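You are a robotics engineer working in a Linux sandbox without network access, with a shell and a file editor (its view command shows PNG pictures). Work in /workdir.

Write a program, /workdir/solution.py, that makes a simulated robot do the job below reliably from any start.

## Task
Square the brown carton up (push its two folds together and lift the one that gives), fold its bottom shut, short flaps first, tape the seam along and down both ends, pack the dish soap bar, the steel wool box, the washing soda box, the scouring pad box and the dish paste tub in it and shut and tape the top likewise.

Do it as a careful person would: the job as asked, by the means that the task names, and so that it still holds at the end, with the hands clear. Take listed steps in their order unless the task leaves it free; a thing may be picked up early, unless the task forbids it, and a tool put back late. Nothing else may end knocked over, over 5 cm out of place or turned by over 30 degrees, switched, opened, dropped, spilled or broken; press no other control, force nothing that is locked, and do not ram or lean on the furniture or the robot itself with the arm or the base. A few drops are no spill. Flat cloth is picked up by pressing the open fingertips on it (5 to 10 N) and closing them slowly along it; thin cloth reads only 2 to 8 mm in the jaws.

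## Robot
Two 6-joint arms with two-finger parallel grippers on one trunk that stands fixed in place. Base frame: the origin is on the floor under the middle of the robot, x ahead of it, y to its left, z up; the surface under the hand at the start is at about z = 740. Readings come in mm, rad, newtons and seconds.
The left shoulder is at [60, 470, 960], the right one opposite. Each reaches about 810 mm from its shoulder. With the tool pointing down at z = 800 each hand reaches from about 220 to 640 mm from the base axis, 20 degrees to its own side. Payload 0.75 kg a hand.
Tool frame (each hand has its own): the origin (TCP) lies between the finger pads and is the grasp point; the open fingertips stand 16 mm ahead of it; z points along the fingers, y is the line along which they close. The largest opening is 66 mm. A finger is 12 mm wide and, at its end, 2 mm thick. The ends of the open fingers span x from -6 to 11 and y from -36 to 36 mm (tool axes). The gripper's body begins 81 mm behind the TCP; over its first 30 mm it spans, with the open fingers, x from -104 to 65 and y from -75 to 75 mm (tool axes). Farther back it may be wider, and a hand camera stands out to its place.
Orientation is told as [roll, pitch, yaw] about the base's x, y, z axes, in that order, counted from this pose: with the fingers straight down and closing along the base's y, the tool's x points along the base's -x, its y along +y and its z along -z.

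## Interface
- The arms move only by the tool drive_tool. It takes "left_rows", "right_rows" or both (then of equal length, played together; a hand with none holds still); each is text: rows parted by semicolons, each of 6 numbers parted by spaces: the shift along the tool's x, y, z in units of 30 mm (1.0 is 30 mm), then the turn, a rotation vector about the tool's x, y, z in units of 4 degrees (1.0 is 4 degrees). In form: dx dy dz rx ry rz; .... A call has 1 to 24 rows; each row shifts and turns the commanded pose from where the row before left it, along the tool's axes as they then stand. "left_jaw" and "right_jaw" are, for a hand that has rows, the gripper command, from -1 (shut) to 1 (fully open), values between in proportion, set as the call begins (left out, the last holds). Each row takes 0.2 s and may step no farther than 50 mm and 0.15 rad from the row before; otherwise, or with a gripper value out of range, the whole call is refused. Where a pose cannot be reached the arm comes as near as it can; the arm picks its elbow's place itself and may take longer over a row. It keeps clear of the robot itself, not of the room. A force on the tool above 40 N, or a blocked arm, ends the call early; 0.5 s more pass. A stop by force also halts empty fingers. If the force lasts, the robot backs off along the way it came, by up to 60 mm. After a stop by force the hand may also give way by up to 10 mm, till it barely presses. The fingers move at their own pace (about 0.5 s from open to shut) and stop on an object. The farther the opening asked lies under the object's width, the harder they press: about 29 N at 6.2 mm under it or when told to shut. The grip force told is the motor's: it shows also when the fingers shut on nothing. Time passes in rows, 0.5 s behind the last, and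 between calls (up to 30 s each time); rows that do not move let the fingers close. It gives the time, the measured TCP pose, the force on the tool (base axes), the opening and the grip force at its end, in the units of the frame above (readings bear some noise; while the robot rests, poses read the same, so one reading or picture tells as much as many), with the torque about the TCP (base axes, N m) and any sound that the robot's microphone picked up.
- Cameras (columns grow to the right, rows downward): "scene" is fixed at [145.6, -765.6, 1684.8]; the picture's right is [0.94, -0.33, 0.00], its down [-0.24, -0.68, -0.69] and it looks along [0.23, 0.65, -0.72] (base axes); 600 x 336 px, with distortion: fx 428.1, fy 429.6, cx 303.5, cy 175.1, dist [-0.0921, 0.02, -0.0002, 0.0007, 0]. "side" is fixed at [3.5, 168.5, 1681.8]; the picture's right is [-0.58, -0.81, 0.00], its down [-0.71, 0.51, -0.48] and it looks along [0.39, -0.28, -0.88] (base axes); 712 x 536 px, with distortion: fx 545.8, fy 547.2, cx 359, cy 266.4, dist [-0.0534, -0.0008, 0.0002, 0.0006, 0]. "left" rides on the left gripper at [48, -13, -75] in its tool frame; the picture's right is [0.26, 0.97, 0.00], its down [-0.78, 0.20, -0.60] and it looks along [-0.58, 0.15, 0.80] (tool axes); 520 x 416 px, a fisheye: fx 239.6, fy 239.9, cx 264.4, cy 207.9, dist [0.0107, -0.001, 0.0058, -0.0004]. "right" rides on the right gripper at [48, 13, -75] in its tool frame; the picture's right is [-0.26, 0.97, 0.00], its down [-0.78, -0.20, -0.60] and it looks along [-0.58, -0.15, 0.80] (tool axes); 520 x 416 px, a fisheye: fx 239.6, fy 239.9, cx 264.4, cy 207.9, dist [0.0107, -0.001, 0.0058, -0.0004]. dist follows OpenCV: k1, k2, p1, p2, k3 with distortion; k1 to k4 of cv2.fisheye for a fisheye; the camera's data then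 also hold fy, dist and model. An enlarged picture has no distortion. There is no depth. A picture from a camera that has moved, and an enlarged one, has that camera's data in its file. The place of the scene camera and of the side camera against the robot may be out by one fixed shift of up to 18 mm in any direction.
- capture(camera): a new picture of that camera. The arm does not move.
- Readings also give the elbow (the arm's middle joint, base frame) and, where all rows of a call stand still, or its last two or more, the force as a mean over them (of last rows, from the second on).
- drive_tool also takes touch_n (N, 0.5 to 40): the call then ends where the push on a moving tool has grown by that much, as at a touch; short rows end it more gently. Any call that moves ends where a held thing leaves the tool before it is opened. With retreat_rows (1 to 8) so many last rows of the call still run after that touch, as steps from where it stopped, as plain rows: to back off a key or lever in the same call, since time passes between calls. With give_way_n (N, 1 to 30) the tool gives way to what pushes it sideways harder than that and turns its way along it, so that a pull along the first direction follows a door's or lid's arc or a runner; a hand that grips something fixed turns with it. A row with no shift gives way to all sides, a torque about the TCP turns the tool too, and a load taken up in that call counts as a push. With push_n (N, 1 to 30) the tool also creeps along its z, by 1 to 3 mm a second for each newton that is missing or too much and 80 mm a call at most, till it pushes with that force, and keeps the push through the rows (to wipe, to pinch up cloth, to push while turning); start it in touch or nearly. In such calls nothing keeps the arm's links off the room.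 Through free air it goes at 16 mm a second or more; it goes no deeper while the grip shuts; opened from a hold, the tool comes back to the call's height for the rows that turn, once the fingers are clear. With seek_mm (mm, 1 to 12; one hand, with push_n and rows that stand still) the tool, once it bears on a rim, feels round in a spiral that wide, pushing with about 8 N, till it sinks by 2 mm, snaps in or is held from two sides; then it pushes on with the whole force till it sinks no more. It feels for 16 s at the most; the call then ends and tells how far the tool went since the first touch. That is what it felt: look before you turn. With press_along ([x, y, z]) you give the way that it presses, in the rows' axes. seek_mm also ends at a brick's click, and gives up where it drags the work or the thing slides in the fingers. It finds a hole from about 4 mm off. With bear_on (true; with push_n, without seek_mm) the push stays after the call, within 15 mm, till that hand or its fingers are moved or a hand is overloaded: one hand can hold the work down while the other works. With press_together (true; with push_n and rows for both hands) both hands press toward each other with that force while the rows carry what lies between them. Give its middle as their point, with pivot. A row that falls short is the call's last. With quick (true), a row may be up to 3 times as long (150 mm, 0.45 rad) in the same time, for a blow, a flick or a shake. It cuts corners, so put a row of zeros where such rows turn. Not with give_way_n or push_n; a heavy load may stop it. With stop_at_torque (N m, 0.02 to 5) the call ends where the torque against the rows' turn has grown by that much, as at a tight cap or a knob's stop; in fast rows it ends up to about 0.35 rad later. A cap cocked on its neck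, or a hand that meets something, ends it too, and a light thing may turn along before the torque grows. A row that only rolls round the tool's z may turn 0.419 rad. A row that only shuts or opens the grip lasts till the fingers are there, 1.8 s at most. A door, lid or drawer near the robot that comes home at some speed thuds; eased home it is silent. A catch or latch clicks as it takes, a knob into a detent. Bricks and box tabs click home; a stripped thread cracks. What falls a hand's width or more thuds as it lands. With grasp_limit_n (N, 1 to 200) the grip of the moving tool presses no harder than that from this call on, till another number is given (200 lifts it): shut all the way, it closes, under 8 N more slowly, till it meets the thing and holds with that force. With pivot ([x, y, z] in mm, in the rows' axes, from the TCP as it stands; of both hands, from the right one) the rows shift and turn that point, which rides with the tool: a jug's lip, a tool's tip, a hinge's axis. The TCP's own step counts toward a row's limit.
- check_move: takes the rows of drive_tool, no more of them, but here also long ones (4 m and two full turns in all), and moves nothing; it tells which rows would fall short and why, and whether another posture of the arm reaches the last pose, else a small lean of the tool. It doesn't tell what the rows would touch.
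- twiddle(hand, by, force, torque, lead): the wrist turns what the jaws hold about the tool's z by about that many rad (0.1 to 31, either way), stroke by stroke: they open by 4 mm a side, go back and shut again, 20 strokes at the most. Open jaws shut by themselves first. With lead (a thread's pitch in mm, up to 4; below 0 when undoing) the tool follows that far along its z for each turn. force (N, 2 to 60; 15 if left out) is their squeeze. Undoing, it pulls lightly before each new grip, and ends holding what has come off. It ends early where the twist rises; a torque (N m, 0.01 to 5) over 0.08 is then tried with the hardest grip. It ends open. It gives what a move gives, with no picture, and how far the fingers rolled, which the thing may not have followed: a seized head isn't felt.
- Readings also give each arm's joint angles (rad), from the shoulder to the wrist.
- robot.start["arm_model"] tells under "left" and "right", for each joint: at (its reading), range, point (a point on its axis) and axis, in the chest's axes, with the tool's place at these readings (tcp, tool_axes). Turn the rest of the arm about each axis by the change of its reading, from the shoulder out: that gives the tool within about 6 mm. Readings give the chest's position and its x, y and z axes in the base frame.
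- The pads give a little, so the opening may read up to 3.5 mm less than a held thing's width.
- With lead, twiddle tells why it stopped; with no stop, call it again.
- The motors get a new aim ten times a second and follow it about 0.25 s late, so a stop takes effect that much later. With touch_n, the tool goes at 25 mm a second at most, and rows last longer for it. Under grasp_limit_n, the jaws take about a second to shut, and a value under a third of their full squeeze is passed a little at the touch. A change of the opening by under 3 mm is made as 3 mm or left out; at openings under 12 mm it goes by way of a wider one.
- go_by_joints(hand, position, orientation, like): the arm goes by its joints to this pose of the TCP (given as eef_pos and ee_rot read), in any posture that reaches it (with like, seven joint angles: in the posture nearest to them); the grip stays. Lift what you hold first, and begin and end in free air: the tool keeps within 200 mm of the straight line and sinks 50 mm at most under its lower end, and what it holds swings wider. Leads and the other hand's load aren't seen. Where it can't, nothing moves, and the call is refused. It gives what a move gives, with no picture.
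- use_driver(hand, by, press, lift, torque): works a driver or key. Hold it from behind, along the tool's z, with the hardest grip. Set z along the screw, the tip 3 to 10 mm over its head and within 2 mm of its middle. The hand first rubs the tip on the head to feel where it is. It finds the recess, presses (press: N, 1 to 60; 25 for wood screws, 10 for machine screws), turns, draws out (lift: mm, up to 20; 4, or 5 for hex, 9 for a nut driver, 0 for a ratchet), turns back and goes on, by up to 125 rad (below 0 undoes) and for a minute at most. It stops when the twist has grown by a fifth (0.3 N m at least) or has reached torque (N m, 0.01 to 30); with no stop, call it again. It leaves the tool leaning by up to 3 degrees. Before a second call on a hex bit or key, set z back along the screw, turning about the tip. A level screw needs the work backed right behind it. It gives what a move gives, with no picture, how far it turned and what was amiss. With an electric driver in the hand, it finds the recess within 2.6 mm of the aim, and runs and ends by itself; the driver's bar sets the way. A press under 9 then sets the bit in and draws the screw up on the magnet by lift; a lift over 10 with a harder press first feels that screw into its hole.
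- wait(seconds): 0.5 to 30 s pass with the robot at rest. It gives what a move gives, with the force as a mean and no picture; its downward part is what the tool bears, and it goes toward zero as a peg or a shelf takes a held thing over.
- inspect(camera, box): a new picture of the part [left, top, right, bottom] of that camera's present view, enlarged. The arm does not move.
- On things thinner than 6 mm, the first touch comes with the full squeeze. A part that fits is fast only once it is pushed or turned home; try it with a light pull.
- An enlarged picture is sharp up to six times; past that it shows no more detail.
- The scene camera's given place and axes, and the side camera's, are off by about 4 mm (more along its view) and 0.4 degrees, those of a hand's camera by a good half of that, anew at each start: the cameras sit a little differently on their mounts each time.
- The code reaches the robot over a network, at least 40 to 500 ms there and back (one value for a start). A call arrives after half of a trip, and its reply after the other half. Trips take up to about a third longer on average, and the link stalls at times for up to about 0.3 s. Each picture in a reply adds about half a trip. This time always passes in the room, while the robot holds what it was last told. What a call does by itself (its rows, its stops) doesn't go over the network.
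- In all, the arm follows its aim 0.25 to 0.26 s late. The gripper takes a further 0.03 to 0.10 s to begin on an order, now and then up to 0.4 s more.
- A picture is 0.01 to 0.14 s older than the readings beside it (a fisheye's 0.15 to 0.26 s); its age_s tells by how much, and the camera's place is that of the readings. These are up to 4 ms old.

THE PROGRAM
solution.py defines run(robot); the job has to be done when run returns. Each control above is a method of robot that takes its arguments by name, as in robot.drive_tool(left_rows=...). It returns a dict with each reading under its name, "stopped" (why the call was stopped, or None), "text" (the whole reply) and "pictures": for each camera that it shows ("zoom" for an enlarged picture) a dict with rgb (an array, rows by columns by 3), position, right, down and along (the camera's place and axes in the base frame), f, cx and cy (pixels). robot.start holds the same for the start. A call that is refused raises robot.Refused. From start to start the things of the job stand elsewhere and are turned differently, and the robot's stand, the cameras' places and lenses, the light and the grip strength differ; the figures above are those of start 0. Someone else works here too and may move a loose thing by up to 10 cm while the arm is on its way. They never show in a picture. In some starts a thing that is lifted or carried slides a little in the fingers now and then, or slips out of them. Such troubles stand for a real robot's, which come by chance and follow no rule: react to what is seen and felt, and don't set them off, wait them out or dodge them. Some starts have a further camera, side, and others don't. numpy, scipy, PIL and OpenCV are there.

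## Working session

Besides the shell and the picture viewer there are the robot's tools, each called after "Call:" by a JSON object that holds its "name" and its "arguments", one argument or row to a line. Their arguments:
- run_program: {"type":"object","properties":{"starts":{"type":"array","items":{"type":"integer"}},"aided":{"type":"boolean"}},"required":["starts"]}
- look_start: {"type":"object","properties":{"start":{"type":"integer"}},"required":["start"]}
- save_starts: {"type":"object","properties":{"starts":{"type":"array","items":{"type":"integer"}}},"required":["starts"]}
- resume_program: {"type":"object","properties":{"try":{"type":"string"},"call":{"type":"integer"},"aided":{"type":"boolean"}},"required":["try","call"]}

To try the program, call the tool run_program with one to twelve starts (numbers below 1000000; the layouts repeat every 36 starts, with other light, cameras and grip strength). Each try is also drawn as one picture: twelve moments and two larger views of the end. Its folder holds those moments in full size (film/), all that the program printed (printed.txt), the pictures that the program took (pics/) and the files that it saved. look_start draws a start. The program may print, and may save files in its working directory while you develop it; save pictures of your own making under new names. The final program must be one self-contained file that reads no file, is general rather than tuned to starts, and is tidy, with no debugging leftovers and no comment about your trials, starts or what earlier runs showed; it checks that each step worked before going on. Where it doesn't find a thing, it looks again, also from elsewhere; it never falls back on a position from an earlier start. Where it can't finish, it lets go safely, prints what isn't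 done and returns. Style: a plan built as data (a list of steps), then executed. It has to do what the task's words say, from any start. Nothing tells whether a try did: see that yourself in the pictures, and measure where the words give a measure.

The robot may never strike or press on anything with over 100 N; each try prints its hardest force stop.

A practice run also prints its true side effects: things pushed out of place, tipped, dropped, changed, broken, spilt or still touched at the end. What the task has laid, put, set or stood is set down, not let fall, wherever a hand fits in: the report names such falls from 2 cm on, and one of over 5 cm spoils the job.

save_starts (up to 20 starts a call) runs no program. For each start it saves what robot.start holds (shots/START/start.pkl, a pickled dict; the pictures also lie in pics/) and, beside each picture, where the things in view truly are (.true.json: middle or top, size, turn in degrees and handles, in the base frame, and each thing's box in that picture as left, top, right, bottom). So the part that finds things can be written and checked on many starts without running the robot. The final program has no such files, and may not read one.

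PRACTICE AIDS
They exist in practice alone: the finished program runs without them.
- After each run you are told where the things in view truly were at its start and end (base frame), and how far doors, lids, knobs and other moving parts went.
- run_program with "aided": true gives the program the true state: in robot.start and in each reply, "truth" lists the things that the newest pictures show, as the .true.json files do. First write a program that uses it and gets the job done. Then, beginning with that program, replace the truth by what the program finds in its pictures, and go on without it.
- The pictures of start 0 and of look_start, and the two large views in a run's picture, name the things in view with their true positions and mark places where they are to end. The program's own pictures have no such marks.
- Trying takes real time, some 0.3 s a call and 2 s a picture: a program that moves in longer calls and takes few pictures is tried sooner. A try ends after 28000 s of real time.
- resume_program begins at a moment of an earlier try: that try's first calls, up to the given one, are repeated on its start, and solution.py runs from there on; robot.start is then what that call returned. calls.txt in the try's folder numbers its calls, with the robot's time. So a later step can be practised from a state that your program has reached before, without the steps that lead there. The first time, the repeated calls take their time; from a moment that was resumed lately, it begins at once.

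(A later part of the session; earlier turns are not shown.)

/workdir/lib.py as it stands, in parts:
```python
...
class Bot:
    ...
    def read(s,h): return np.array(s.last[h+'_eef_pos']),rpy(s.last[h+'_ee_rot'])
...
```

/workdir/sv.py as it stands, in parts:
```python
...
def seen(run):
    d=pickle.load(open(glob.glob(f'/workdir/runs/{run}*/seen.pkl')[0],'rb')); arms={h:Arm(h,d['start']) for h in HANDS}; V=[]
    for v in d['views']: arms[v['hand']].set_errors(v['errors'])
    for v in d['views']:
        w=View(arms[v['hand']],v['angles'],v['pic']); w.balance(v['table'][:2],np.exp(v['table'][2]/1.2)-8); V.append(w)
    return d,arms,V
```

```bash
cd /workdir && cat src/e_views.py; ls runs/073_start514/pics | awk 'NR>100' | tr '\n' ' ' | cut -c1-2500; sed -n 330,345p runs/073_start514/calls.txt | cut -c1-120
```

```text
# ---------------------------------------------------------------- pictures

ARM_ERRORS = np.r_[[0.04] * 6, [0.008] * 2, [3.0] * 3, [0.005] * 3, [2.5] * 3]   # their usual sizes
TABLE_TINT = vec(-0.17, -0.12)                         # log(R/G) and log(B/G) of the table top under white light
TABLE_COLOUR = vec(150, 180, 160)
MAP = np.stack(np.meshgrid(np.arange(170, 780, 3), np.arange(-560, 480, 3), TABLE, indexing="ij"), -1)[:, :, 0]
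COLOURS = {                                            # hue and its spread (degrees), least and most saturation
    "table": (215, 42, 0.10, 0.42), "card": (297, 36, 0.20, 0.95), "tape": (297, 25, 0.55, 9), "red": (353, 24, 0.42, 9),
}


def shades(rgb):
    """Colours as two tints and a brightness, on a scale of logarithms."""
    logs = np.log(rgb + 8)
    return np.stack([logs[..., 0] - logs[..., 1], logs[..., 2] - logs[..., 1], 1.2 * logs[..., 1]], -1)


def ramp(value, width):
    return np.clip(0.5 + value / width, 0, 1)


class View:
    """A picture from a hand's camera, and the joint readings that it was taken at."""

    def __init__(self, arm, angles, picture):
        self.arm, self.angles, self.lens = arm, angles, picture
        p, R = arm.forward(angles)
        self.seat = R.T @ (picture["position"] - p)
        self.facing = R.T @ np.c_[picture["right"], picture["down"], picture["along"]]
        self.locate()
        self.rgb = cv2.GaussianBlur(picture["rgb"].astype(np.float32), (0, 0), 0.7)
        self.shades = shades(self.rgb)

    def locate(self):
        p, R = self.arm.true_pose(self.angles)
        self.eye, self.axes = p + R @ (self.seat + self.arm.seat_shift), R @ self.arm.seat_turn @ self.facing

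    def table_colour(self):
        """Tint and brightness of the bare table in this picture, if enough of it shows."""
        grid = np.stack(np.meshgrid(np.arange(280, 740, 8), np.arange(-400, 240, 8), TABLE), -1).reshape(-1, 3)
        pixels = self.project(grid)
        tint, rgb = self.sample(self.shades, pixels)[:, :2], self.sample(self.rgb, pixels)
        bare = (tint[:, 0] < -0.05) & (tint[:, 0] > -0.4) & (tint[:, 1] < 0) & (tint[:, 1] > -0.35) & (rgb[:, 1] > 55)
        unclipped = bare & (rgb[:, 1] < 245)
        if bare.sum() > 100:
            return np.median(tint[unclipped if unclipped.sum() > 40 else bare], axis=0), np.median(rgb[bare, 1])

    def balance(self, table_tint, brightness):
        self.table = vec(*table_tint, 1.2 * np.log(brightness + 8))
        tint = self.shades[..., :2] - table_tint + TABLE_TINT
        self.hue = np.degrees(np.arctan2(tint[..., 1], tint[..., 0])).astype(np.float32)
        self.saturation = np.linalg.norm(tint, axis=2).astype(np.float32)
        dark = ((self.rgb.max(2) < 0.45 * brightness) & (self.saturation < 0.25)).astype(np.uint8)
        robot = cv2.morphologyEx(cv2.morphologyEx(dark, cv2.MORPH_OPEN, np.ones((5, 5))), cv2.MORPH_CLOSE, np.ones((9, 9)))
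        self.blocked = cv2.dilate(robot, np.ones((5, 5))) > 0
        self.maps = {}

    def coloured(self, colours):
        """How surely each pixel has one of the colours; not a number where the robot is in the way."""
        if colours == "not table":
            return 1 - self.coloured("table")
        if colours not in self.maps:
            names = colours.split()
            shares = [ramp(spread - abs(wrap(self.hue - hue)), 14) * ramp(self.saturation - least, 0.1)
                      * ramp(most - self.saturation, 0.1) for hue, spread, least, most in map(COLOURS.get, names)]
            self.maps[colours] = np.where(self.blocked, np.nan, np.max(shares, axis=0)).astype(np.float32)
        return self.maps[colours]

    def project(self, points):
        ray, lens = (points - self.eye) @ self.axes, self.lens
        radius = np.hypot(ray[..., 0], ray[..., 1]) + 1e-9
        angle = np.minimum(np.arctan2(radius, ray[..., 2]), 1.6)
        scale = angle * np.polyval([*lens["dist"][::-1], 1], angle ** 2) / radius
        return ray[..., :2] * scale[..., None] * [lens["f"], lens["fy"]] + [lens["cx"], lens["cy"]]

    @staticmethod
    def sample(image, pixels):
        grid = pixels.reshape(len(pixels), -1, 2).astype(np.float32)
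        values = cv2.remap(image, grid, None, cv2.INTER_LINEAR, borderValue=(np.nan,) * 3)
        return values.reshape(pixels.shape[:-1] + image.shape[2:])

    def share(self, colours, points):
        return self.sample(self.coloured(colours), self.project(points))

    def shades_at(self, points):
        """How the colours at the points differ from the table's."""
        return self.sample(self.shades, self.project(points)) - self.table + 0 * self.share("table", points)[..., None]

    def edges(self, colours, points, out, reach):
        """Look along the way out from each point for the place where the colour ends."""
        pixels = self.project(points)
        tangent = self.project(points + np.cross(out, points - self.eye) / 300) - pixels
        normals = tangent[:, ::-1] * [1, -1] / np.linalg.norm(tangent, axis=1)[:, None]
        normals *= np.sign(((self.project(points + out) - pixels) * normals).sum(1))[:, None]
        steps = np.arange(-reach - 4, reach + 5)
        profile = self.sample(self.coloured(colours), pixels[:, None] + steps[:, None] * normals[:, None])
        means = (profile[:, :-2] + profile[:, 1:-1] + profile[:, 2:]) / 3
        drop = means[:, :-4] - means[:, 4:]
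        best = np.nan_to_num(drop * (1 - 0.3 * (steps[3:-3] / (reach + 1)) ** 2)).argmax(1)
        pixels = pixels + steps[3:-3][best, None] * normals
        fine = np.arange(-3, 3.1, 0.5)
        change = np.linalg.norm(np.diff(self.sample(self.rgb, pixels[:, None] + fine[:, None] * normals[:, None]), axis=1), axis=2)
        weights = np.nan_to_num(change) ** 3 + 1e-6
        pixels += (weights @ (fine[1:] - 0.25) / weights.sum(1))[:, None] * normals
        return pixels, normals, drop[np.arange(len(best)), best] > 0.45, np.isfinite(drop[:, reach + 1])


def search(views, shape, colours, guess, span, turns, step):
    """The pose near the guess at which the shape's outline best parts the colour from the rest."""
    ticks = np.arange(-span, span + 1, step)
    shifts = np.stack(np.meshgrid(ticks, ticks, 0), -1).reshape(-1, 1, 3)
    found = []
    for yaw in guess[2] + np.array(turns):
        bodies, score, total = placed(shape, [*guess[:2], yaw]), 0, 1
        for view in views:
            pairs, shares, out = outline(bodies, view.eye, min(2.5 * step, 25))
            points = between(corners_of(bodies), pairs, shares) + shifts
            contrast = view.share(colours, points - step * out) - view.share(colours, points + step * out)
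            score, total = score + np.nansum(contrast, axis=1), total + len(out)
        found.append((score.max() / total, *(guess[:2] + shifts[score.argmax(), 0, :2]), yaw))
    return vec(*max(found)[1:]), max(found)[0]


def match(view, bodies, colours, reach, hidden_by=()):
    """Edge points of the bodies, where the picture shows them, and how many of them were in plain view."""
    pairs, shares, out = outline(bodies, view.eye, 6, hidden_by)
    if not len(out):
        return (pairs, shares, np.zeros((0, 2)), np.zeros((0, 2))), 0
    pixels, normals, found, in_view = view.edges(colours, between(corners_of(bodies), pairs, shares), out, reach)
    return (pairs[found], shares[found], pixels[found], normals[found]), in_view.sum()


def misses(view, corners, matches):
    pairs, shares, pixels, normals = matches
    return ((view.project(between(corners, pairs, shares)) - pixels) * normals).sum(1)


def adjust(errors, values, scales, tolerance, prior):
    """Least squares that shrugs off outliers and stays within about the scales of the prior."""
    for _ in range(2):
        error = errors(values)
        slopes = np.array([errors(values + nudge) - error for nudge in np.diag(scales / 1000)]).T * 1000
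        change = np.zeros(len(values))
        for _ in range(8):
            weighted = slopes.T / (tolerance ** 2 + (error + slopes @ change) ** 2) / 8
            change = -np.linalg.solve(weighted @ slopes + np.eye(len(values)), weighted @ error + (values - prior) / scales)
        values = values + change * scales
    return values


def refine(views, model, colours, values, scales, hidden_by=()):
    """Fit the model's values to the edges in the views. Gives them, and the share and count of edge points that agree."""
    prior = values
    for reach in (9, 5, 3):
        matched = [match(view, model(values), colours, reach, hidden_by) for view in views]

        def errors(trial):
            corners = corners_of(model(trial))
            return np.concatenate([misses(view, corners, matches) for view, (matches, _) in zip(views, matched)])

        values = adjust(errors, values, scales, reach / 3, prior)
    agreeing = (abs(errors(values)) < 2.5).sum()
    return values, agreeing / (1 + sum(count for _, count in matched)), agreeing
187_right.json 187_right.png 195_left.json 195_left.png 196_right.json 196_right.png 204_zoom.json 204_zoom.png 210_zoom.json 210_zoom.png 223_left.json 223_left.png 224_right.json 224_right.png 233_zoom.json 233_zoom.png 240_left.json 240_left.png 241_right.json 241_right.png 249_zoom.json 249_zoom.png 254_left.json 254_left.png 255_right.json 255_right.png 257_right.json 257_right.png 262_zoom.json 262_zoom.png 266_right.json 266_right.png 270_zoom.json 270_zoom.png 275_right.json 275_right.png 288_zoom.json 288_zoom.png 294_zoom.json 294_zoom.png 299_left.json 299_left.png 305_zoom.json 305_zoom.png 309_zoom.json 309_zoom.png 311_right.json 311_right.png 313_right.json 313_right.png 319_zoom.json 319_zoom.png 326_left.json 326_left.png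 327_right.json 327_right.png 328_zoom.json 328_zoom.png 333_zoom.json 333_zoom.png 338_zoom.json 338_zoom.png 340_zoom.json 340_zoom.png 342_zoom.json 342_zoom.png 347_zoom.json 347_zoom.png 352_zoom.json 352_zoom.png 355_zoom.json 355_zoom.png 358_zoom.json 358_zoom.png 362_zoom.json 362_zoom.png 364_zoom.json 364_zoom.png 368_zoom.json 368_zoom.png 379_right.json 379_right.png 381_left.json 381_left.png 382_right.json 382_right.png 383_left.json 383_left.png 384_right.json 384_right.png 387_right.json 387_right.png 389_zoom.json 389_zoom.png 390_left.json 390_left.png 391_right.json 391_right.png 393_right.json 393_right.png 400_zoom.json 400_zoom.png 404_zoom.json 404_zoom.png 406_right.json 406_right.png 408_right.json 408_right.png 418_zoom.json 418_zoom.png 425_left.json 425_left.png 426_right.json 426_right.png 427_zoom.json 427_zoom.png 431_zoom.json 431_zoom.png 437_zoom.json 437_zoom.png 439_zoom.json 439_zoom.png 441_zoom.json 441_zoom.png 446_zoom.json 446_zoom.png 450_zoom.json 450_zoom.png 453_zoom.json 453_zoom.png 457_zoom.json 457_zoom.png 461_zoom.json 461_zoom.png 463_zoom.json 463_zoom.png 466_zoom.json 466_zoom.png 478_right.json 478_right.png 480_left.json 480_left.png 481_right.json 481_right.png 482_left.json 482_left.png 483_right.json 483_right.png 485_right.json 485_right.png 487_zoom.json 487_zoom.png 488_left.json 488_left.png 489_right.json 489_right.png 491_right.json 491_right.png 498_zoom.json 498_zoom.png 502_zoom.json 502_zoom.png 504_right.json 504_right.png 507_right.json 507_right.png 509_right.json 509_right.png 511_zoom.json 511_zoom.png 515_left.json 515_left.png 516_right.json 516_right.png 522_zoom.json 522_zoom.png 525_zoom.json 525_zoom.png 536_left.json 536_left.png 537_right.
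330 717.9 s drive_tool
331 719.3 s drive_tool
332 721.9 s drive_tool
333 724.0 s drive_tool
334 724.3 s capture
335 727.0 s drive_tool
336 727.3 s capture
337 727.8 s capture
338 729.4 s capture
339 729.9 s capture
340 732.1 s drive_tool
341 732.4 s capture
342 734.6 s drive_tool
343 735.2 s inspect
344 735.8 s capture
345 736.3 s capture
```

```bash
cd /workdir && cat sv.py; cat devtail.py | head -120
```

```text
# offline access to a run's seen.pkl
exec(open('/workdir/off.py').read())
def seen(run):
    d=pickle.load(open(glob.glob(f'/workdir/runs/{run}*/seen.pkl')[0],'rb')); arms={h:Arm(h,d['start']) for h in HANDS}; V=[]
    for v in d['views']: arms[v['hand']].set_errors(v['errors'])
    for v in d['views']:
        w=View(arms[v['hand']],v['angles'],v['pic']); w.balance(v['table'][:2],np.exp(v['table'][2]/1.2)-8); V.append(w)
    return d,arms,V


# ================================================================ DEV TAIL
import pickle, json, glob, traceback
np.set_printoptions(precision=1, suppress=True, linewidth=200)
import sys
import builtins
def print(*a, loud=False, **k):
    with open('log.txt', 'a') as f: builtins.print(*a, file=f, **k)
    if loud: builtins.print(*a, **k)
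CAL20 = {'left': np.radians([-.9, .5, -.5, 2.2, -.3, -3.4]), 'right': np.radians([.3, .1, 0, -.5, -.3, .2])}
_call = Rig.call
def call(s, name, **k):
    try:
        r = _call(s, name, **k)
    except s.robot.Refused as e:
        print('  REFUSED', name, e); raise
    s.n = getattr(s, 'n', 0) + 1
    if r.get('truth'): s.truth = r['truth']; TRUTHS.append((s.n, r['truth']))
    ex = [l for l in r['text'].split('\n') if not l.startswith(('t:', 'left_', 'right_', 'chest', 'left joints', 'right joints', 'truth', 'stops so far')) and 'of its own' not in l and l != 'taken' and l.strip()]
    if ex: print(f'  [{s.n}]', ' | '.join(ex)[:400])
    return r
Rig.call = call
_play = Rig.play
def play(s, rows, jaws, options):
    for h, rs in rows.items():
        a = s.arms[h]; Q = np.array([a.aim_q] + [r[1] for r in rs]); far = max(a.stretch(*r[0][:2]) for r in rs); room = min(a.room(q) for q in Q[1:]); m = abs(Q[1:, 4]).min(); dq = abs(np.diff(Q, axis=0)).max()
        near = min(np.hypot(*(r[0][0] - a.hand * r[0][1][:, 2] - a.shoulder)[:2]) for r in rs)
        if near < 200 or far > 585 or room < 0.03 or m < 0.15 or dq > 0.45: print(f'  IKWARN #{getattr(s,"n",0)+1} {h} near {near:.0f} far {far:.0f} room {room:.2f} q4 {m:.2f} dq {dq:.2f}', np.round(min(Q[1:], key=a.room), 2).tolist())
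    return _play(s, rows, jaws, options)
Rig.play = play
def _proj(c, P):
    Q = (np.asarray(P, float) - c['position']) @ np.c_[c['right'], c['down'], c['along']]; x, y = Q[..., 0] / Q[..., 2], Q[..., 1] / Q[..., 2]; k = 1 + c['dist'][0] * (x * x + y * y)
    return np.stack([c['f'] * x * k + c['cx'], c['f'] * y * k + c['cy']], -1)
def zoomat(rig, cam, P, size, name=None):
    cam = cam if cam in rig.cams else 'scene'
    c = rig.cams[cam]; uv = _proj(c, np.array([P]))[0]; d = (np.array(P) - c['position']) @ c['along']; H, W = c['rgb'].shape[:2]
    w = min(W, max(size * c['f'] / d, W / 6)); h = w * H / W; x = np.clip(uv[0] - w / 2, 0, W - w); y = np.clip(uv[1] - h / 2, 0, H - h)
    r = rig.call('inspect', camera=cam, box=[int(v) for v in (x, y, x + w, y + h)]); cv2.imwrite(f'{rig.n:03d}_{name or cam}.png', r['pictures']['zoom']['rgb'][:, :, ::-1])
    return {t['name'].replace('brown carton ', ''): t for t in r.get('truth') or []}
def angles_of(T):
    nm = lambda n: ''.join({'left': 'L', 'right': 'R', 'front': 'F', 'back': 'K', 'top': 't', 'bottom': 'b', 'wall': 'w', 'flap': ''}.get(w, '?') for w in n.split())
    return ' '.join(f"{nm(n)}={t['now']:.0f}" for n, t in sorted(T.items(), key=lambda x: x[0].split()[-2:][0] * ('flap' in x[0]) + x[0]) if 'now' in t and (abs(t['now']) > 2.5) and not ('wall' in n and (n != 'left wall' or 86 < t['now'] < 92)))
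def true_box(T):
    c = lambda n: np.array(T[n]['centre']) if n in T else None
    F, K, L, R = c('brown carton'), c('back wall'), c('left wall'), c('right wall')
    if L is not None and R is not None: mid = (L + R) / 2
    elif F is not None and K is not None: mid = (F + K) / 2
    else: return None
    yaw = T['brown carton']['yaw'] if 'brown carton' in T else bearing(L - R)
    return mid, (yaw - 45) % 180 + 45
def goods_of(T, b):
    out = []
    for g in GOODS:
        if g.name in T and b:
            t = T[g.name]; l = Spot(b[0], b[1]).local(np.array(t['centre']))
            if abs(l[0]) < 130 and abs(l[1]) < 100: out.append(f"{g.name.split()[1]}{np.int32(l.round())} y{wrap(t['yaw'] - b[1] - 90, 180):.0f} t{t.get('tilt')}")
    return out
def note(job, tag, size=560, at=None, cam=None):
    rig = job.rig
    if not job.box or not NOTES or getattr(job, 'step', 99) < NOTEFROM: return
    T = zoomat(rig, cam or DEVCAM, job.box.at(0, 0, 850) if at is None else at, size, 'n_' + tag.replace(' ', '_')); b = true_box(T); tl = T.get('brown carton', {}).get('tilt')
    print(f'#{rig.n} {tag}:', *[f"{h[0]}{rig.tip(h)} d{rig.pose(h)[0]-rig.aim(h)[0]} F{rig.force(h).round()} w{rig.opening(h):.0f}" for h in HANDS if np.linalg.norm(rig.aim(h)[0] - PARKED[h][0]) > 1], angles_of(T), *([f'box{b[0]} {b[1]:.0f}' + (f' tilt{tl}' if tl not in (90, None) else '')] if b else []), *(goods_of(T, b) if 13 < getattr(job, 'step', 0) < 23 else []))
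    if job.held and tag.startswith('roll '):
        lane = job.lane(); L = lambda v: np.array([v @ lane.along, v @ lane.across, v[2]]); p, R = rig.pose('right'); o, A = job.held; u = R @ A[:, 0]
        print(f'      rigid{lane.local(p+R@(o+A@ROLLER))-job.hinge*Z} lean {np.degrees(np.arctan2(-u@lane.along,-u[2])):.0f} F{L(rig.force("right"))} M{L(np.array(rig.now["right_moment"]))*100} w{rig.opening("right")*10:.0f}')
    return T
Job.note = note
Rig.note = lambda s, *f: print('   rig', s.n, *f)
def eyenote(s, tag, views, *facts):
    print(f'   eyes #{s.rig.n} {tag}:', *[np.round(f, 2).tolist() for f in facts])
    if SAVE:
        for v in views:
            if not hasattr(v, 'saved'): v.saved = len(VIEWS); VIEWS.append(dict(hand=v.arm.name, angles=v.angles, pic=v.lens, table=v.table, errors=v.arm.errors))
        FINDS.append((tag, s.rig.n, [v.saved for v in views], facts)); pickle.dump(dict(views=VIEWS, finds=FINDS, truth=TRUTHS, start=s.rig.begin), open('seen.pkl', 'wb'))
Eyes.note = eyenote
VIEWS, FINDS, TRUTHS, SAVE = [], [], [], True
def dump(job, index):
    rig = job.rig
    pickle.dump(dict(index=index, job={k: v for k, v in job.__dict__.items() if k not in ('rig', 'eyes', 'put_down')}, rig={k: v for k, v in rig.__dict__.items() if k not in ('robot',)},
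                     eyes={k: v for k, v in job.eyes.__dict__.items() if k != 'rig'}), open(f'state_{rig.n}.pkl', 'wb'))
class _U(pickle.Unpickler):
    def find_class(s, m, n): return globals()[n] if n in globals() and isinstance(globals()[n], type) and not m.startswith('numpy') else super().find_class(m, n)
import types
_m = types.ModuleType('devsol'); sys.modules['devsol'] = _m
for _n, _c in list(globals().items()):
    if isinstance(_c, type) and _c.__module__ == Rig.__module__ and _c is not Rig: _c.__module__ = 'devsol'; setattr(_m, _n, _c)
def run(robot):
    first = 0
    if RESUME:
        st = _U(open(RESUME, 'rb')).load(); first = st['index']
        job = Job.__new__(Job); job.rig = Rig.__new__(Rig); job.eyes = Eyes.__new__(Eyes)
        job.__dict__.update(st['job']); job.rig.__dict__.update(st['rig']); job.eyes.__dict__.update(st['eyes']); job.rig.robot = robot; job.put_down = None; job.packed = [g for g in GOODS if g.name in [k.name for k in job.packed]]; job.eyes.rig = job.rig
        job.goods = {next(g for g in GOODS if g.name == k.name): v for k, v in job.goods.items()}
        if 'left_eef_pos' in robot.start: job.rig.now = robot.start
    else:
        job = Job(robot); job.rig.n = 0; job.rig.cams = dict(robot.start['pictures']); job.rig.begin = {k: v for k, v in robot.start.items() if k != 'pictures'}
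    if FIRST is not None: first = FIRST
    if EXTRA: return exec(open(EXTRA).read(), dict(globals(), job=job, rig=job.rig))
    def wrapped(index, step):
        def action(job, *arguments):
            job.step = index
            try:
                step.action(job, *arguments)
            except Trouble as e:
                print('TROUBLE in', index, step.label, ':', e, f'call {job.rig.n} t={job.rig.now["t"]:.0f}'); job.note('trouble'); raise
            except Exception:
                print('TROUBLE', traceback.format_exc(), loud=True); raise
            dump(job, index + 1); print(f'== {index} {step.label} done at call {job.rig.n} t={job.rig.now["t"]:.0f}')
        return Step(step.label, action, *step.arguments, back=min(step.back, index - first), needed=step.needed)
    undone = carry_out(job, [wrapped(i, step) for i, step in enumerate(PLAN) if first <= i <= UNTIL])
    print('undone:', [step.label for step in undone][:3], loud=True)
```

```bash
cd /workdir && cat > tv.py <<'E'
import sys
exec(open('/workdir/sv.py').read())
ims=[]
for run in sys.argv[1:]:
    run,k=(run.split(':')+['0'])[:2]
    d,arms,V=seen(run)
    f=[x for x in d['finds'] if x[0]=='tape'][3*int(k)]
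    row=[]
    for i in f[2]:
        row.append(V[i].lens['rgb'][:,:,::-1])
    ims.append(np.hstack(row))
cv2.imwrite('v/a.png',np.vstack(ims))
E
python3 tv.py 073_start514 073_start932 073_start972
```

```text
(no output)
```

View /workdir/v/a.png

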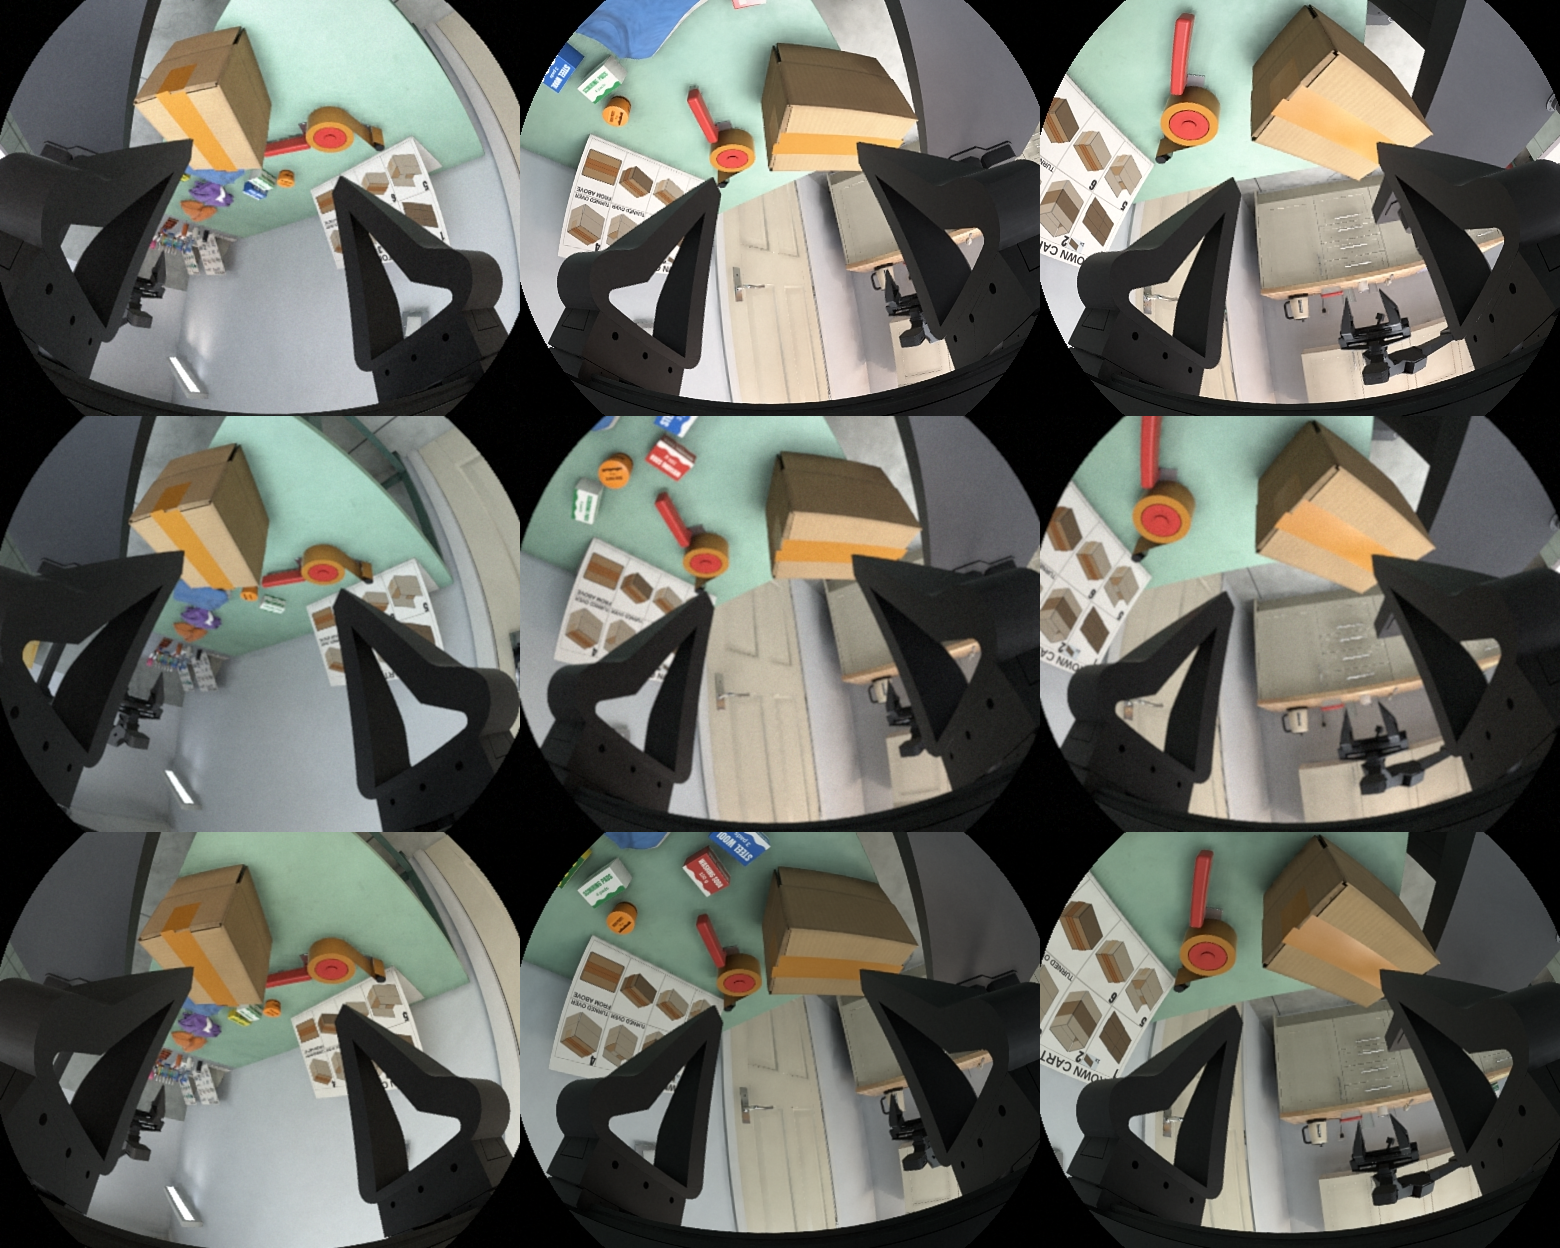

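```bash
cd /workdir && cat > tv2.py <<'E'
import sys
exec(open('/workdir/sv.py').read())
ims=[]
for run in sys.argv[1:]:
    run,k=(run.split(':')+['0'])[:2]
    d,arms,V=seen(run)
    f=[x for x in d['finds'] if x[0]=='tape'][3*int(k)]
    im=V[f[2][-1]].lens['rgb'][0:200,170:370,::-1].astype(float)
    ims.append(cv2.resize(np.clip(im*2.2,0,255).astype(np.uint8),None,fx=2,fy=2,interpolation=cv2.INTER_CUBIC))
while len(ims)%4: ims.append(ims[0]*0)
cv2.imwrite('v/a.png',np.vstack([np.hstack(ims[i:i+4]) for i in range(0,len(ims),4)]))
E
python3 tv2.py 073_start514 073_start545 073_start932 073_start932:3 073_start972 073_start810:1 073_start904 073_start769
```

```text
(no output)
```

View /workdir/v/a.png

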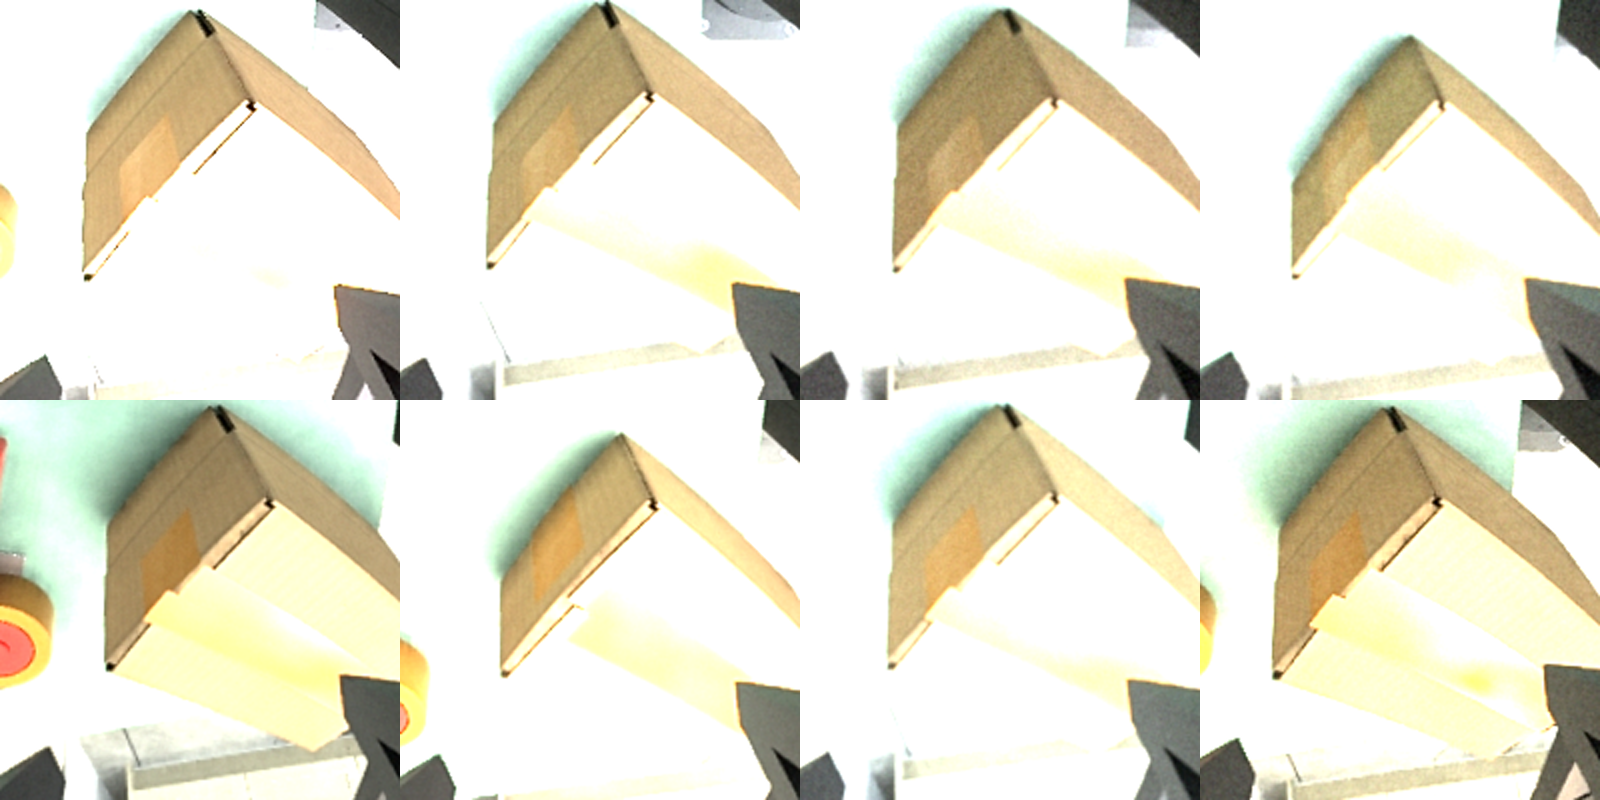

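```bash
cd /workdir && cat src/m_job.py
```

```text
# ---------------------------------------------------------------- the carton
# The carton is a Spot headed along its seam, toward its left end; its across points to the near side.

PLUS_EDGE, MINUS_EDGE = vec(9, 0, 16), vec(-3, 0, 16)  # the two corners of a fingertip
HOLD_DOWN = 12                                         # N; a fingertip that presses much harder digs into the board


class Job:
    """What is known about the table as the work goes on."""

    def __init__(self, robot):
        self.rig = Rig(robot)
        self.eyes = Eyes(self.rig)
        self.box = self.hinge = self.gun = self.gun_home = None
        self.fold, self.flaps, self.goods, self.packed = 0, UPRIGHT, {}, []
        self.held = None                               # how the gun sits in the right hand
        self.put_down = None                           # how to be rid of what the right hand carries

    def flat_place(self):
        return Spot(vec(max(408, self.eyes.table_near + 110), self.eyes.table_left - 202), 90)

    def station(self, yaw, x=345):
        """Where the standing carton is worked on: well on the table, and as near the arms as that allows."""
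        beyond = max(0, self.eyes.table_near + 70 - x)
        return Spot(vec(x + beyond, 10 - 0.3 * beyond), yaw)

    def taping_place(self):
        """Placed and turned so, the carton has its whole seam within reach of the gun."""
        beyond = max(0, self.eyes.table_near - 296)
        return Spot(vec(345 + beyond, 10 - 0.15 * beyond), 137 - 0.15 * beyond)

    def lane(self):
        """The carton's seam, headed the way the tape is laid; its across points to the far side."""
        return Spot(self.box.centre, self.box.yaw - 180)

    def see_box(self, guess, *variants, hands=HANDS):
        self.box, self.flaps = self.eyes.standing(guess, self.hinge, variants, hands)

    def see_box_again(self):
        """Find the carton in whatever state a step that failed has left it."""
        if self.hinge:
            self.see_box(self.box, self.flaps, UPRIGHT, (0, 89, 0, 89), (0, 89, 50, 89), (50, 89, 50, 89), SHUT)
        elif self.box:
            self.box, self.fold = self.eyes.tube(self.box, (2, 20, 40, 65, 90))

    def bulk(self, goods):
        """The room taken by the carton, the gun and those goods on the table."""
        box = standing_carton(self.hinge, UPRIGHT) if self.hinge else lying_carton(2)
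        return (solids(box, self.box) + solids(gun_bulk(), self.gun)
                + [solid for good in goods for solid in solids(good.shape(), self.goods[good])])

    def note(self, tag, **where):
        pass


def survey(job):
    job.box, job.gun = job.eyes.survey()
    job.gun_home = job.gun


def slide_box(job, goal, top, newtons):
    """Slide the carton to the goal under a fingertip of each hand."""
    rig, start = job.rig, job.box

    def press(share, lift, force=0):
        def stage(side):
            here, ahead = (start.toward(goal, part).at(side * 88, 0, top + lift) for part in (share, share + 0.1))
            drag = 0.35 * capped(ahead - here, 1) * (share > 0)
            out = start.toward(goal, 0.5).at(side * 88, 0, 0) - at_height(rig.arms[HANDS[side < 0]].shoulder, 0)
            near = np.interp(np.linalg.norm(out), [380, 500], [1, 0])
            return way(here, pointing(side * (35 * near - 50), 60 + 22 * near), force * (drag - Z))
        return stage

    rig.both(press(0, 120), press(0, 25), jaws={"left": 0, "right": 0})
    rig.both(press(0, 2), press(0, -2, newtons), step=10, hold=1)
    rig.both(*[press(share, -2, newtons) for share in np.linspace(0.1, 1, 6)], step=10, hold=2)
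    short = {hand: at_height(capped(rig.lag(hand), 12), 0) for hand in HANDS}
    rig.move(*[[shifted(rig.aim(hand), -short[hand])] for hand in HANDS], step=5, hold=1)
    rig.both(press(1, 10), press(1, 60), step=20)


def line_up(job):
    """Bring the flat carton to where both hands can get at its folds."""
    goal = job.flat_place()
    job.box = job.eyes.flat_carton(job.box)
    for _ in range(4):
        if job.box.near(goal, 8, 3):
            return
        slide_box(job, goal, TABLE + 10, 8)
        job.box = job.eyes.flat_carton(goal)
    raise Trouble("the flat carton will not lie straight")


def leaning(flat, degrees):
    return tool_frame(flat.along * sin(degrees) - Z * cos(degrees), flat.across)


def left_fold(angle):
    """The carton is made to slide to the right as it opens, to leave the left hand room."""
    return 171 - 64 * np.clip((angle - 15) / 70, 0, 1)


def at_folds(flat, angle, leans, newtons=0, gap=0, down=0):
    """Waypoints of both hands, a corner of the fingertips at either fold, with the short walls at that angle."""
    foot = flat.at(left_fold(angle), 0, TABLE + BOARD)
    corner = foot - (200 + 142 * cos(angle)) * flat.along + 142 * sin(angle) * Z
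    bite, inward = np.interp(angle, [12, 45, 90], [1, 8, 5]) - gap, unit(foot - corner)
    left, right = np.interp(angle, [35, 75], [leans[0], 42]), np.interp(angle, [35, 90], [leans[1], 35])
    return (way(at_height(foot - bite * flat.along, TABLE + 12 * sin(left) - 2), leaning(flat, -left),
                -newtons * flat.along - (3 + newtons / 7) * Z, PLUS_EDGE),
            way(corner + bite * inward - down * Z, leaning(flat, right), newtons * inward, MINUS_EDGE))


def raise_walls(job, flat, leans, newtons):
    """Push the two folds together and lift the right one till the walls stand square."""
    rig, first = job.rig, job.fold if job.fold > 10 else -1

    def follow(angles, step):
        rig.move(*zip(*[at_folds(flat, angle, leans, np.interp(angle, [15, 45], [newtons, 2]), 0, np.interp(angle, [70, 88], [0, 18]))
                        for angle in angles]), step=step)

    def span():
        return np.linalg.norm(rig.tip("left", PLUS_EDGE) - rig.tip("right", MINUS_EDGE))

    def diagonal(angle):
        return np.hypot(200 + 140 * cos(angle), 140 * sin(angle))

    outside, proof = at_folds(flat, first, leans, gap=10 if first < 0 else 20), max(33, first + 15)
    rig.move(*[[shifted(waypoint, 160 * Z), shifted(waypoint, 45 * Z)] for waypoint in outside], jaws={"left": 50, "right": 50})
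    rig.settle(*HANDS)
    rig.move(*zip(outside), step=10, hold=1)
    try:
        rig.move(*zip(at_folds(flat, first, leans)), step=4)
        follow([first] * 2, 4)
        expected = min(span() - diagonal(first), 0) + diagonal(proof)
        job.note("squeezed")
        follow([*np.arange(first, 14, 0.6), *np.linspace(max(14, first), proof, 7)], 8)
        require(-9 < span() - expected < 6, "the fold did not give")
    except Trouble:
        job.note("no proof")
        rig.move(*zip(at_folds(flat, max(8, first), leans, gap=-4), at_folds(flat, max(8, first), leans, gap=14)), step=8)
        raise
    follow(np.linspace(proof, 88, 10), 8)
    rig.go("right", at_folds(flat, 90, leans, 0, 0, 30)[1], step=8)
    require(rig.lag("right")[2] > 15, "the walls did not come up")


def bend_creases(rig, flat):
    """While the right hand holds the carton square, the left takes over and bends it past square, so that it stays."""
    def on_top(angle, down):
        return way(flat.at(-47 - 140 * cos(angle), 0, TABLE + 7 + 140 * sin(angle) - down), leaning(flat, -28), point=MINUS_EDGE)

    foot, corner = (*rig.aim("left")[:2], NO_PUSH), at_folds(flat, 94, (42, 35))[1]
    rig.go("left", shifted(foot, 40 * flat.along + 15 * Z), shifted(foot, 150 * flat.along + 100 * Z), step=15)
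    rig.go("left", way(flat.at(240, 0, 960), leaning(flat, -28)), on_top(96, -60), on_top(96, -10))
    rig.go("left", on_top(96, 22), step=8)
    rig.go("right", shifted(corner, -12 * Z), shifted(corner, 25 * Z - 15 * flat.along), step=8)
    rig.go("right", shifted(corner, 110 * Z - 160 * flat.along))
    rig.go("left", *[on_top(*stage) for stage in ((100, 22), (110, 20), (116, 18), (124, 14), (132, 11), (138, 10))], step=6)
    rig.wait(12)
    rig.go("left", *[on_top(*stage) for stage in ((130, 4), (120, 2), (110, 0), (100, -4), (94, -10), (100, -30))], step=8)
    rig.go("left", on_top(120, -110))


def square_up(job):
    rig = job.rig
    for leans, newtons in (((16, 30), 20), ((16, 34), 19), ((14, 27), 22), ((19, 32), 17), ((15, 30), 15)):
        if job.fold > 80:
            break
        if job.fold > 10:
            flat = Spot(job.box.at(101 + 70 * cos(job.fold) - left_fold(job.fold), 0, 0), job.box.yaw)
        else:
            line_up(job)
            flat = job.box
        try:
            raise_walls(job, flat, leans, newtons)
            job.note("up")
            bend_creases(rig, flat)
        except Trouble:
            rig.move(*[[way(rig.tip(hand) + 25 * side * flat.along + 70 * Z, rig.aim(hand)[1])] for hand, side in SIDES.items()], step=12)
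            job.box, job.fold = job.eyes.tube(flat, (2, 20, 40, 65, 90))
        else:
            job.box, job.fold = job.eyes.tube(flat, (90, 65, 40, 2))
    require(job.fold > 80, "the walls do not stay square")


def stand_bottom_up(job):
    """Pinch the upper bottom flap of the lying tube, and swing it up till the tube stands."""
    rig, start, goal = job.rig, job.box, job.station(90)
    aside = np.clip(60 - start.centre[1], -40, 20)

    def pinching(share, lift=0, back=0):
        spot, rolled = start.toward(goal, share), 90 * share
        swung = turn(spot.along, rolled)
        middle = spot.at(0, 0, TABLE + HALF_WIDTH * cos(rolled) + HALF_HEIGHT * sin(rolled) + lift)
        dip = 20 * (1 - share)
        R = swung @ tool_frame(heading(spot.yaw - 118) * cos(dip) - Z * sin(dip), Z)
        return way(middle + swung @ (aside * spot.along + 96 * spot.across + 71.75 * Z) - back * R[:, 2], R)

    rig.go("left", shifted(pinching(0, 0, 50), 110 * Z), pinching(0, 0, 45), jaw=36)
    rig.settle("left")
    rig.go("left", pinching(0), step=10)
    rig.settle("left")
    rig.grip("left", 0)
    job.note("pinched")
    rig.go("left", pinching(0, 18), *[pinching(share, 18) for share in np.linspace(0.1, 1, 10)], step=14, spin=5)
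    rig.go("left", pinching(1, 4), pinching(1, -4), step=6, hold=1)
    rig.grip("left", 36)
    rig.go("left", pinching(1, 50, 15), step=15)
    job.box, job.flaps = job.eyes.standing(goal, ON_FLAPS, [UPRIGHT], HANDS)
    job.hinge = ON_FLAPS


def on_flap(hinge, out, R, angle, reach, bite=0, newtons=0):
    """A waypoint with the fingertips on the outside of a flap at that angle, that far from its hinge."""
    normal = out * cos(angle) + Z * sin(angle)
    return way(hinge + reach * (Z * cos(angle) - out * sin(angle)) + (3 - bite) * normal, R, -newtons * normal)


def on_short_flap(job, side, angle, bite=0, newtons=0, reach=36, t=0):
    out, lean = side * job.box.along, np.interp(angle, [60, 120], [25, 10])
    return on_flap(job.box.at(side * 101.75, t, job.hinge - BOARD), out,
                   tool_frame(-Z * cos(lean) - out * sin(lean), job.box.along), angle, reach, bite, newtons)


def push_short_flaps_level(job, t=0):
    def pushing(angle, bite=0, newtons=0, reach=36):
        return lambda side: on_short_flap(job, side, angle, bite, newtons, reach, t)

    job.rig.both(pushing(0, -30, reach=110), pushing(0, -15), jaws={"left": 0, "right": 0})
    job.rig.settle(*HANDS)
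    job.rig.both(pushing(0), pushing(15, 0, 3), *[pushing(angle, 0, 4) for angle in (30, 45, 60, 75, 90)], step=8, hold=1)


def fold_short_flaps(job):
    """Push both short flaps well past level, so that they spring back only to level."""
    def pushing(angle, bite=0, newtons=0):
        return lambda side: on_short_flap(job, side, angle, bite, newtons)

    push_short_flaps_level(job)
    job.rig.both(*[pushing(angle, 0, 4) for angle in (105, 120, 135)], pushing(140, 4, 10), step=8, hold=1)
    job.note("over")
    job.rig.wait(12)
    job.rig.both(*[pushing(angle, -4) for angle in (120, 100, 80)], pushing(70, -90), step=12)
    job.see_box(job.box, (0, 89, 0, 89), UPRIGHT)
    require(min(job.flaps[1::2]) > 65, "a short flap still stands")


def fold_short_flaps_on_goods(job):
    """Only the left flap has room to go past level; the right one is held down till the near long flap traps it."""
    rig, box = job.rig, job.box

    def near_flap(angle, bite=0, newtons=0, reach=54):
        return on_flap(box.at(60, 71.75, job.hinge), box.across, pointing(box.yaw - 180, 55), angle, reach, bite, newtons)

    push_short_flaps_level(job, -25)
    rig.go("right", on_short_flap(job, -1, 102, 1, 14, t=-25), step=8, hold=1)
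    rig.go("left", *[on_short_flap(job, 1, angle, 0, 4, t=-25) for angle in (105, 120, 135)],
           on_short_flap(job, 1, 142, 3, 8, t=-25), step=8, hold=1)
    job.note("over")
    rig.wait(12)
    rig.go("left", *[on_short_flap(job, 1, angle, -4, t=-25) for angle in (120, 100, 80)],
           on_short_flap(job, 1, 70, -100, t=-25), step=12)
    rig.go("left", near_flap(0, -30, reach=115), near_flap(0, -18))
    rig.settle("left")
    job.note("behind")
    rig.go("left", near_flap(0), *[near_flap(angle, 0, 6) for angle in (15, 30, 45, 60, 75, 88)], step=8, hold=1)
    job.note("trapped")
    rig.wait(6)
    rig.move([near_flap(60, -8), near_flap(45, -80)],
             [on_short_flap(job, -1, 80, -4, t=-25), on_short_flap(job, -1, 70, -100, t=-25)], step=15)
    job.see_box(box, (0, 88, 50, 88), UPRIGHT)
    require(min(job.flaps[1::2]) > 65, "a short flap still stands")


def take_far_flap(job, goal):
    """The left hand pinches the far long flap and takes the carton to the goal by it."""
    rig, start = job.rig, job.box

    def pinching(share, z):
        spot = start.toward(goal, share)
        return way(spot.at(30, -71.75, job.hinge + z), tool_frame(-0.45 * spot.along - Z, -spot.across))

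    rig.go("left", pinching(0, 95), jaw=36)
    rig.settle("left")
    rig.go("left", pinching(0, 40), step=15)
    rig.settle("left")
    rig.grip("left", 0)
    rig.go("left", *[pinching(share, 41) for share in np.linspace(0.1, 1, 10)], step=14, hold=1)
    rig.settle("left")
    job.box = goal
    job.note("turned")


def let_flap_go(job):
    p, R, _ = job.rig.aim("left")
    job.rig.go("left", (p, R, NO_PUSH), jaw=36, hold=2)
    job.rig.shift("left", -65 * R[:, 2])


def bring_box(job, goal):
    for _ in range(3):
        if job.box.near(goal, 14, 6):
            return
        take_far_flap(job, goal)
        let_flap_go(job)
        job.see_box(goal, job.flaps)
    raise Trouble("the carton does not come to its place")


def on_lid(job, s, t, lift, newtons=0):
    lane = job.lane()
    return way(lane.at(s, t, job.hinge + lift), on_edge(lane.yaw - 72, 45, -1), -newtons * Z)


def hold_lid(job, slant):
    """The left hand, holding both long flaps down, swivels on its fingertip."""
    job.rig.go("left", way(job.rig.aimed_tip("left"), on_edge(job.lane().yaw - slant, 45, -1), -HOLD_DOWN * Z), spin=4, hold=1)


def lid_is_held(job):
    return (abs(job.lane().local(job.rig.tip("left")) - vec(55, -9, job.hinge)) < (30, 18, 11)).all()


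def fold_long_flaps(job):
    """Turn the carton for taping and fold its long flaps. The left hand ends up holding both down."""
    rig, places = job.rig, {"left": -6, "right": -30}

    def pushing(hand, angle, bite=0, newtons=0, reach=54):
        lane, side = job.lane(), SIDES[hand]
        R = on_lid(job, 0, 0, 0)[1] if hand == "left" else pointing(lane.yaw + 90, 45)
        return on_flap(lane.at(places[hand], side * 71.75, job.hinge), side * lane.across, R, angle, reach, bite, newtons)

    def fold(start, *hands):
        rig.move(**{hand: [pushing(hand, 0, -35, reach=110), pushing(hand, start, -15)] for hand in hands}, jaws=dict.fromkeys(hands, 0))
        rig.settle(*hands)
        rig.move(**{hand: [pushing(hand, start), *[pushing(hand, angle, 0, 7) for angle in np.arange(start + 12, 80, 13)],
                           pushing(hand, 90, 0, HOLD_DOWN + 2)] for hand in hands}, step=7, hold=1)
        job.note(hands[0] + " folded")
        require(all(abs(rig.lag(hand)[2]) < 10 for hand in hands), "a long flap does not lie flat under the finger")

    far, _, near, _ = job.flaps
    goal = job.taping_place()
    if far < 25:
        take_far_flap(job, goal)
        rig.go("left", way(rig.aimed_tip("left") - 3 * Z, rig.aim("left")[1], -10 * Z), hold=1)
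        fold(max(0, near - 10), "right")
        job.box = Spot(job.box.centre + job.box.across * (rig.lag("left") @ job.box.across), job.box.yaw)
        let_flap_go(job)
        job.see_box(job.box, (0, 90, 90, 90), hands=["left"])
        fold(0, "left")
    else:
        fold(min(far, near, 70) - 15, *HANDS)
    rig.go("left", on_lid(job, 0, 17, 8), on_lid(job, 45, 12, 9), on_lid(job, 55, -9, 9), on_lid(job, 55, -9, 2, HOLD_DOWN), step=8, hold=1)
    if not job.box.near(goal, 28, 7):
        job.box = goal
        rig.move([on_lid(job, 55, -9, 2, HOLD_DOWN)], [pushing("right", 90, 0, HOLD_DOWN)], step=5, spin=2, hold=1)
    rig.go("right", pushing("right", 90, -14), pushing("right", 60, -90), step=15)
    hold_lid(job, 45)
    job.note("held")
    job.see_box(job.box, SHUT, (50, 89, 50, 89), hands=["right"])
    require(min(job.flaps[::2]) > 72 and lid_is_held(job), "the long flaps are not held down")


def slide_shut_box(job, goal):
    for _ in range(4):
        if job.box.near(goal, 15, 5):
            return
        slide_box(job, goal, job.hinge + BOARD, 7)
        job.see_box(goal, SHUT)
    raise Trouble("the carton does not come to its place")


def turn_over(job):
    """Squeeze the end walls between the fingertips, lift the carton and roll it half a turn."""
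    rig, goal = job.rig, job.station(90, 370)
    slide_shut_box(job, goal)
    start = job.box

    def squeezing(share, lift, gap=-2, newtons=10):
        spot = start.toward(goal, share)

        def stage(side):
            R = on_edge(spot.yaw, 30)
            if side > 0:
                R = pointing(spot.yaw - 180, 0) @ about_z(np.radians(90 + 180 * share))
            return way(spot.at(side * (HALF_LENGTH + gap), 0, 828 + lift), R, -side * newtons * spot.along)
        return stage

    def carry(*stages, **options):
        rig.both(*stages, **options)
        job.note("carried")
        require((rig.tip("left") - rig.tip("right")) @ start.along > 2 * HALF_LENGTH - 20, "the carton is not between the hands")

    rig.both(squeezing(0, 130, 40, 0), squeezing(0, 0, 15, 0), jaws={"left": 50, "right": 0})
    rig.settle(*HANDS)
    carry(squeezing(0, 0, 2, 0), squeezing(0, 0), step=5, hold=1)
    carry(squeezing(0, 40), step=10)
    carry(*[squeezing(share, 40) for share in np.linspace(0.1, 1, 10)], hold=3)
    rig.both(squeezing(1, 8), squeezing(1, -2), step=6, hold=1)
    job.hinge, job.box, job.flaps = ON_BOTTOM, goal, UPRIGHT
    rig.both(squeezing(1, 0, 10, 0), squeezing(1, 20, 40, 0), squeezing(1, 150, 60, 0), step=20)
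    job.see_box(goal, UPRIGHT)
```

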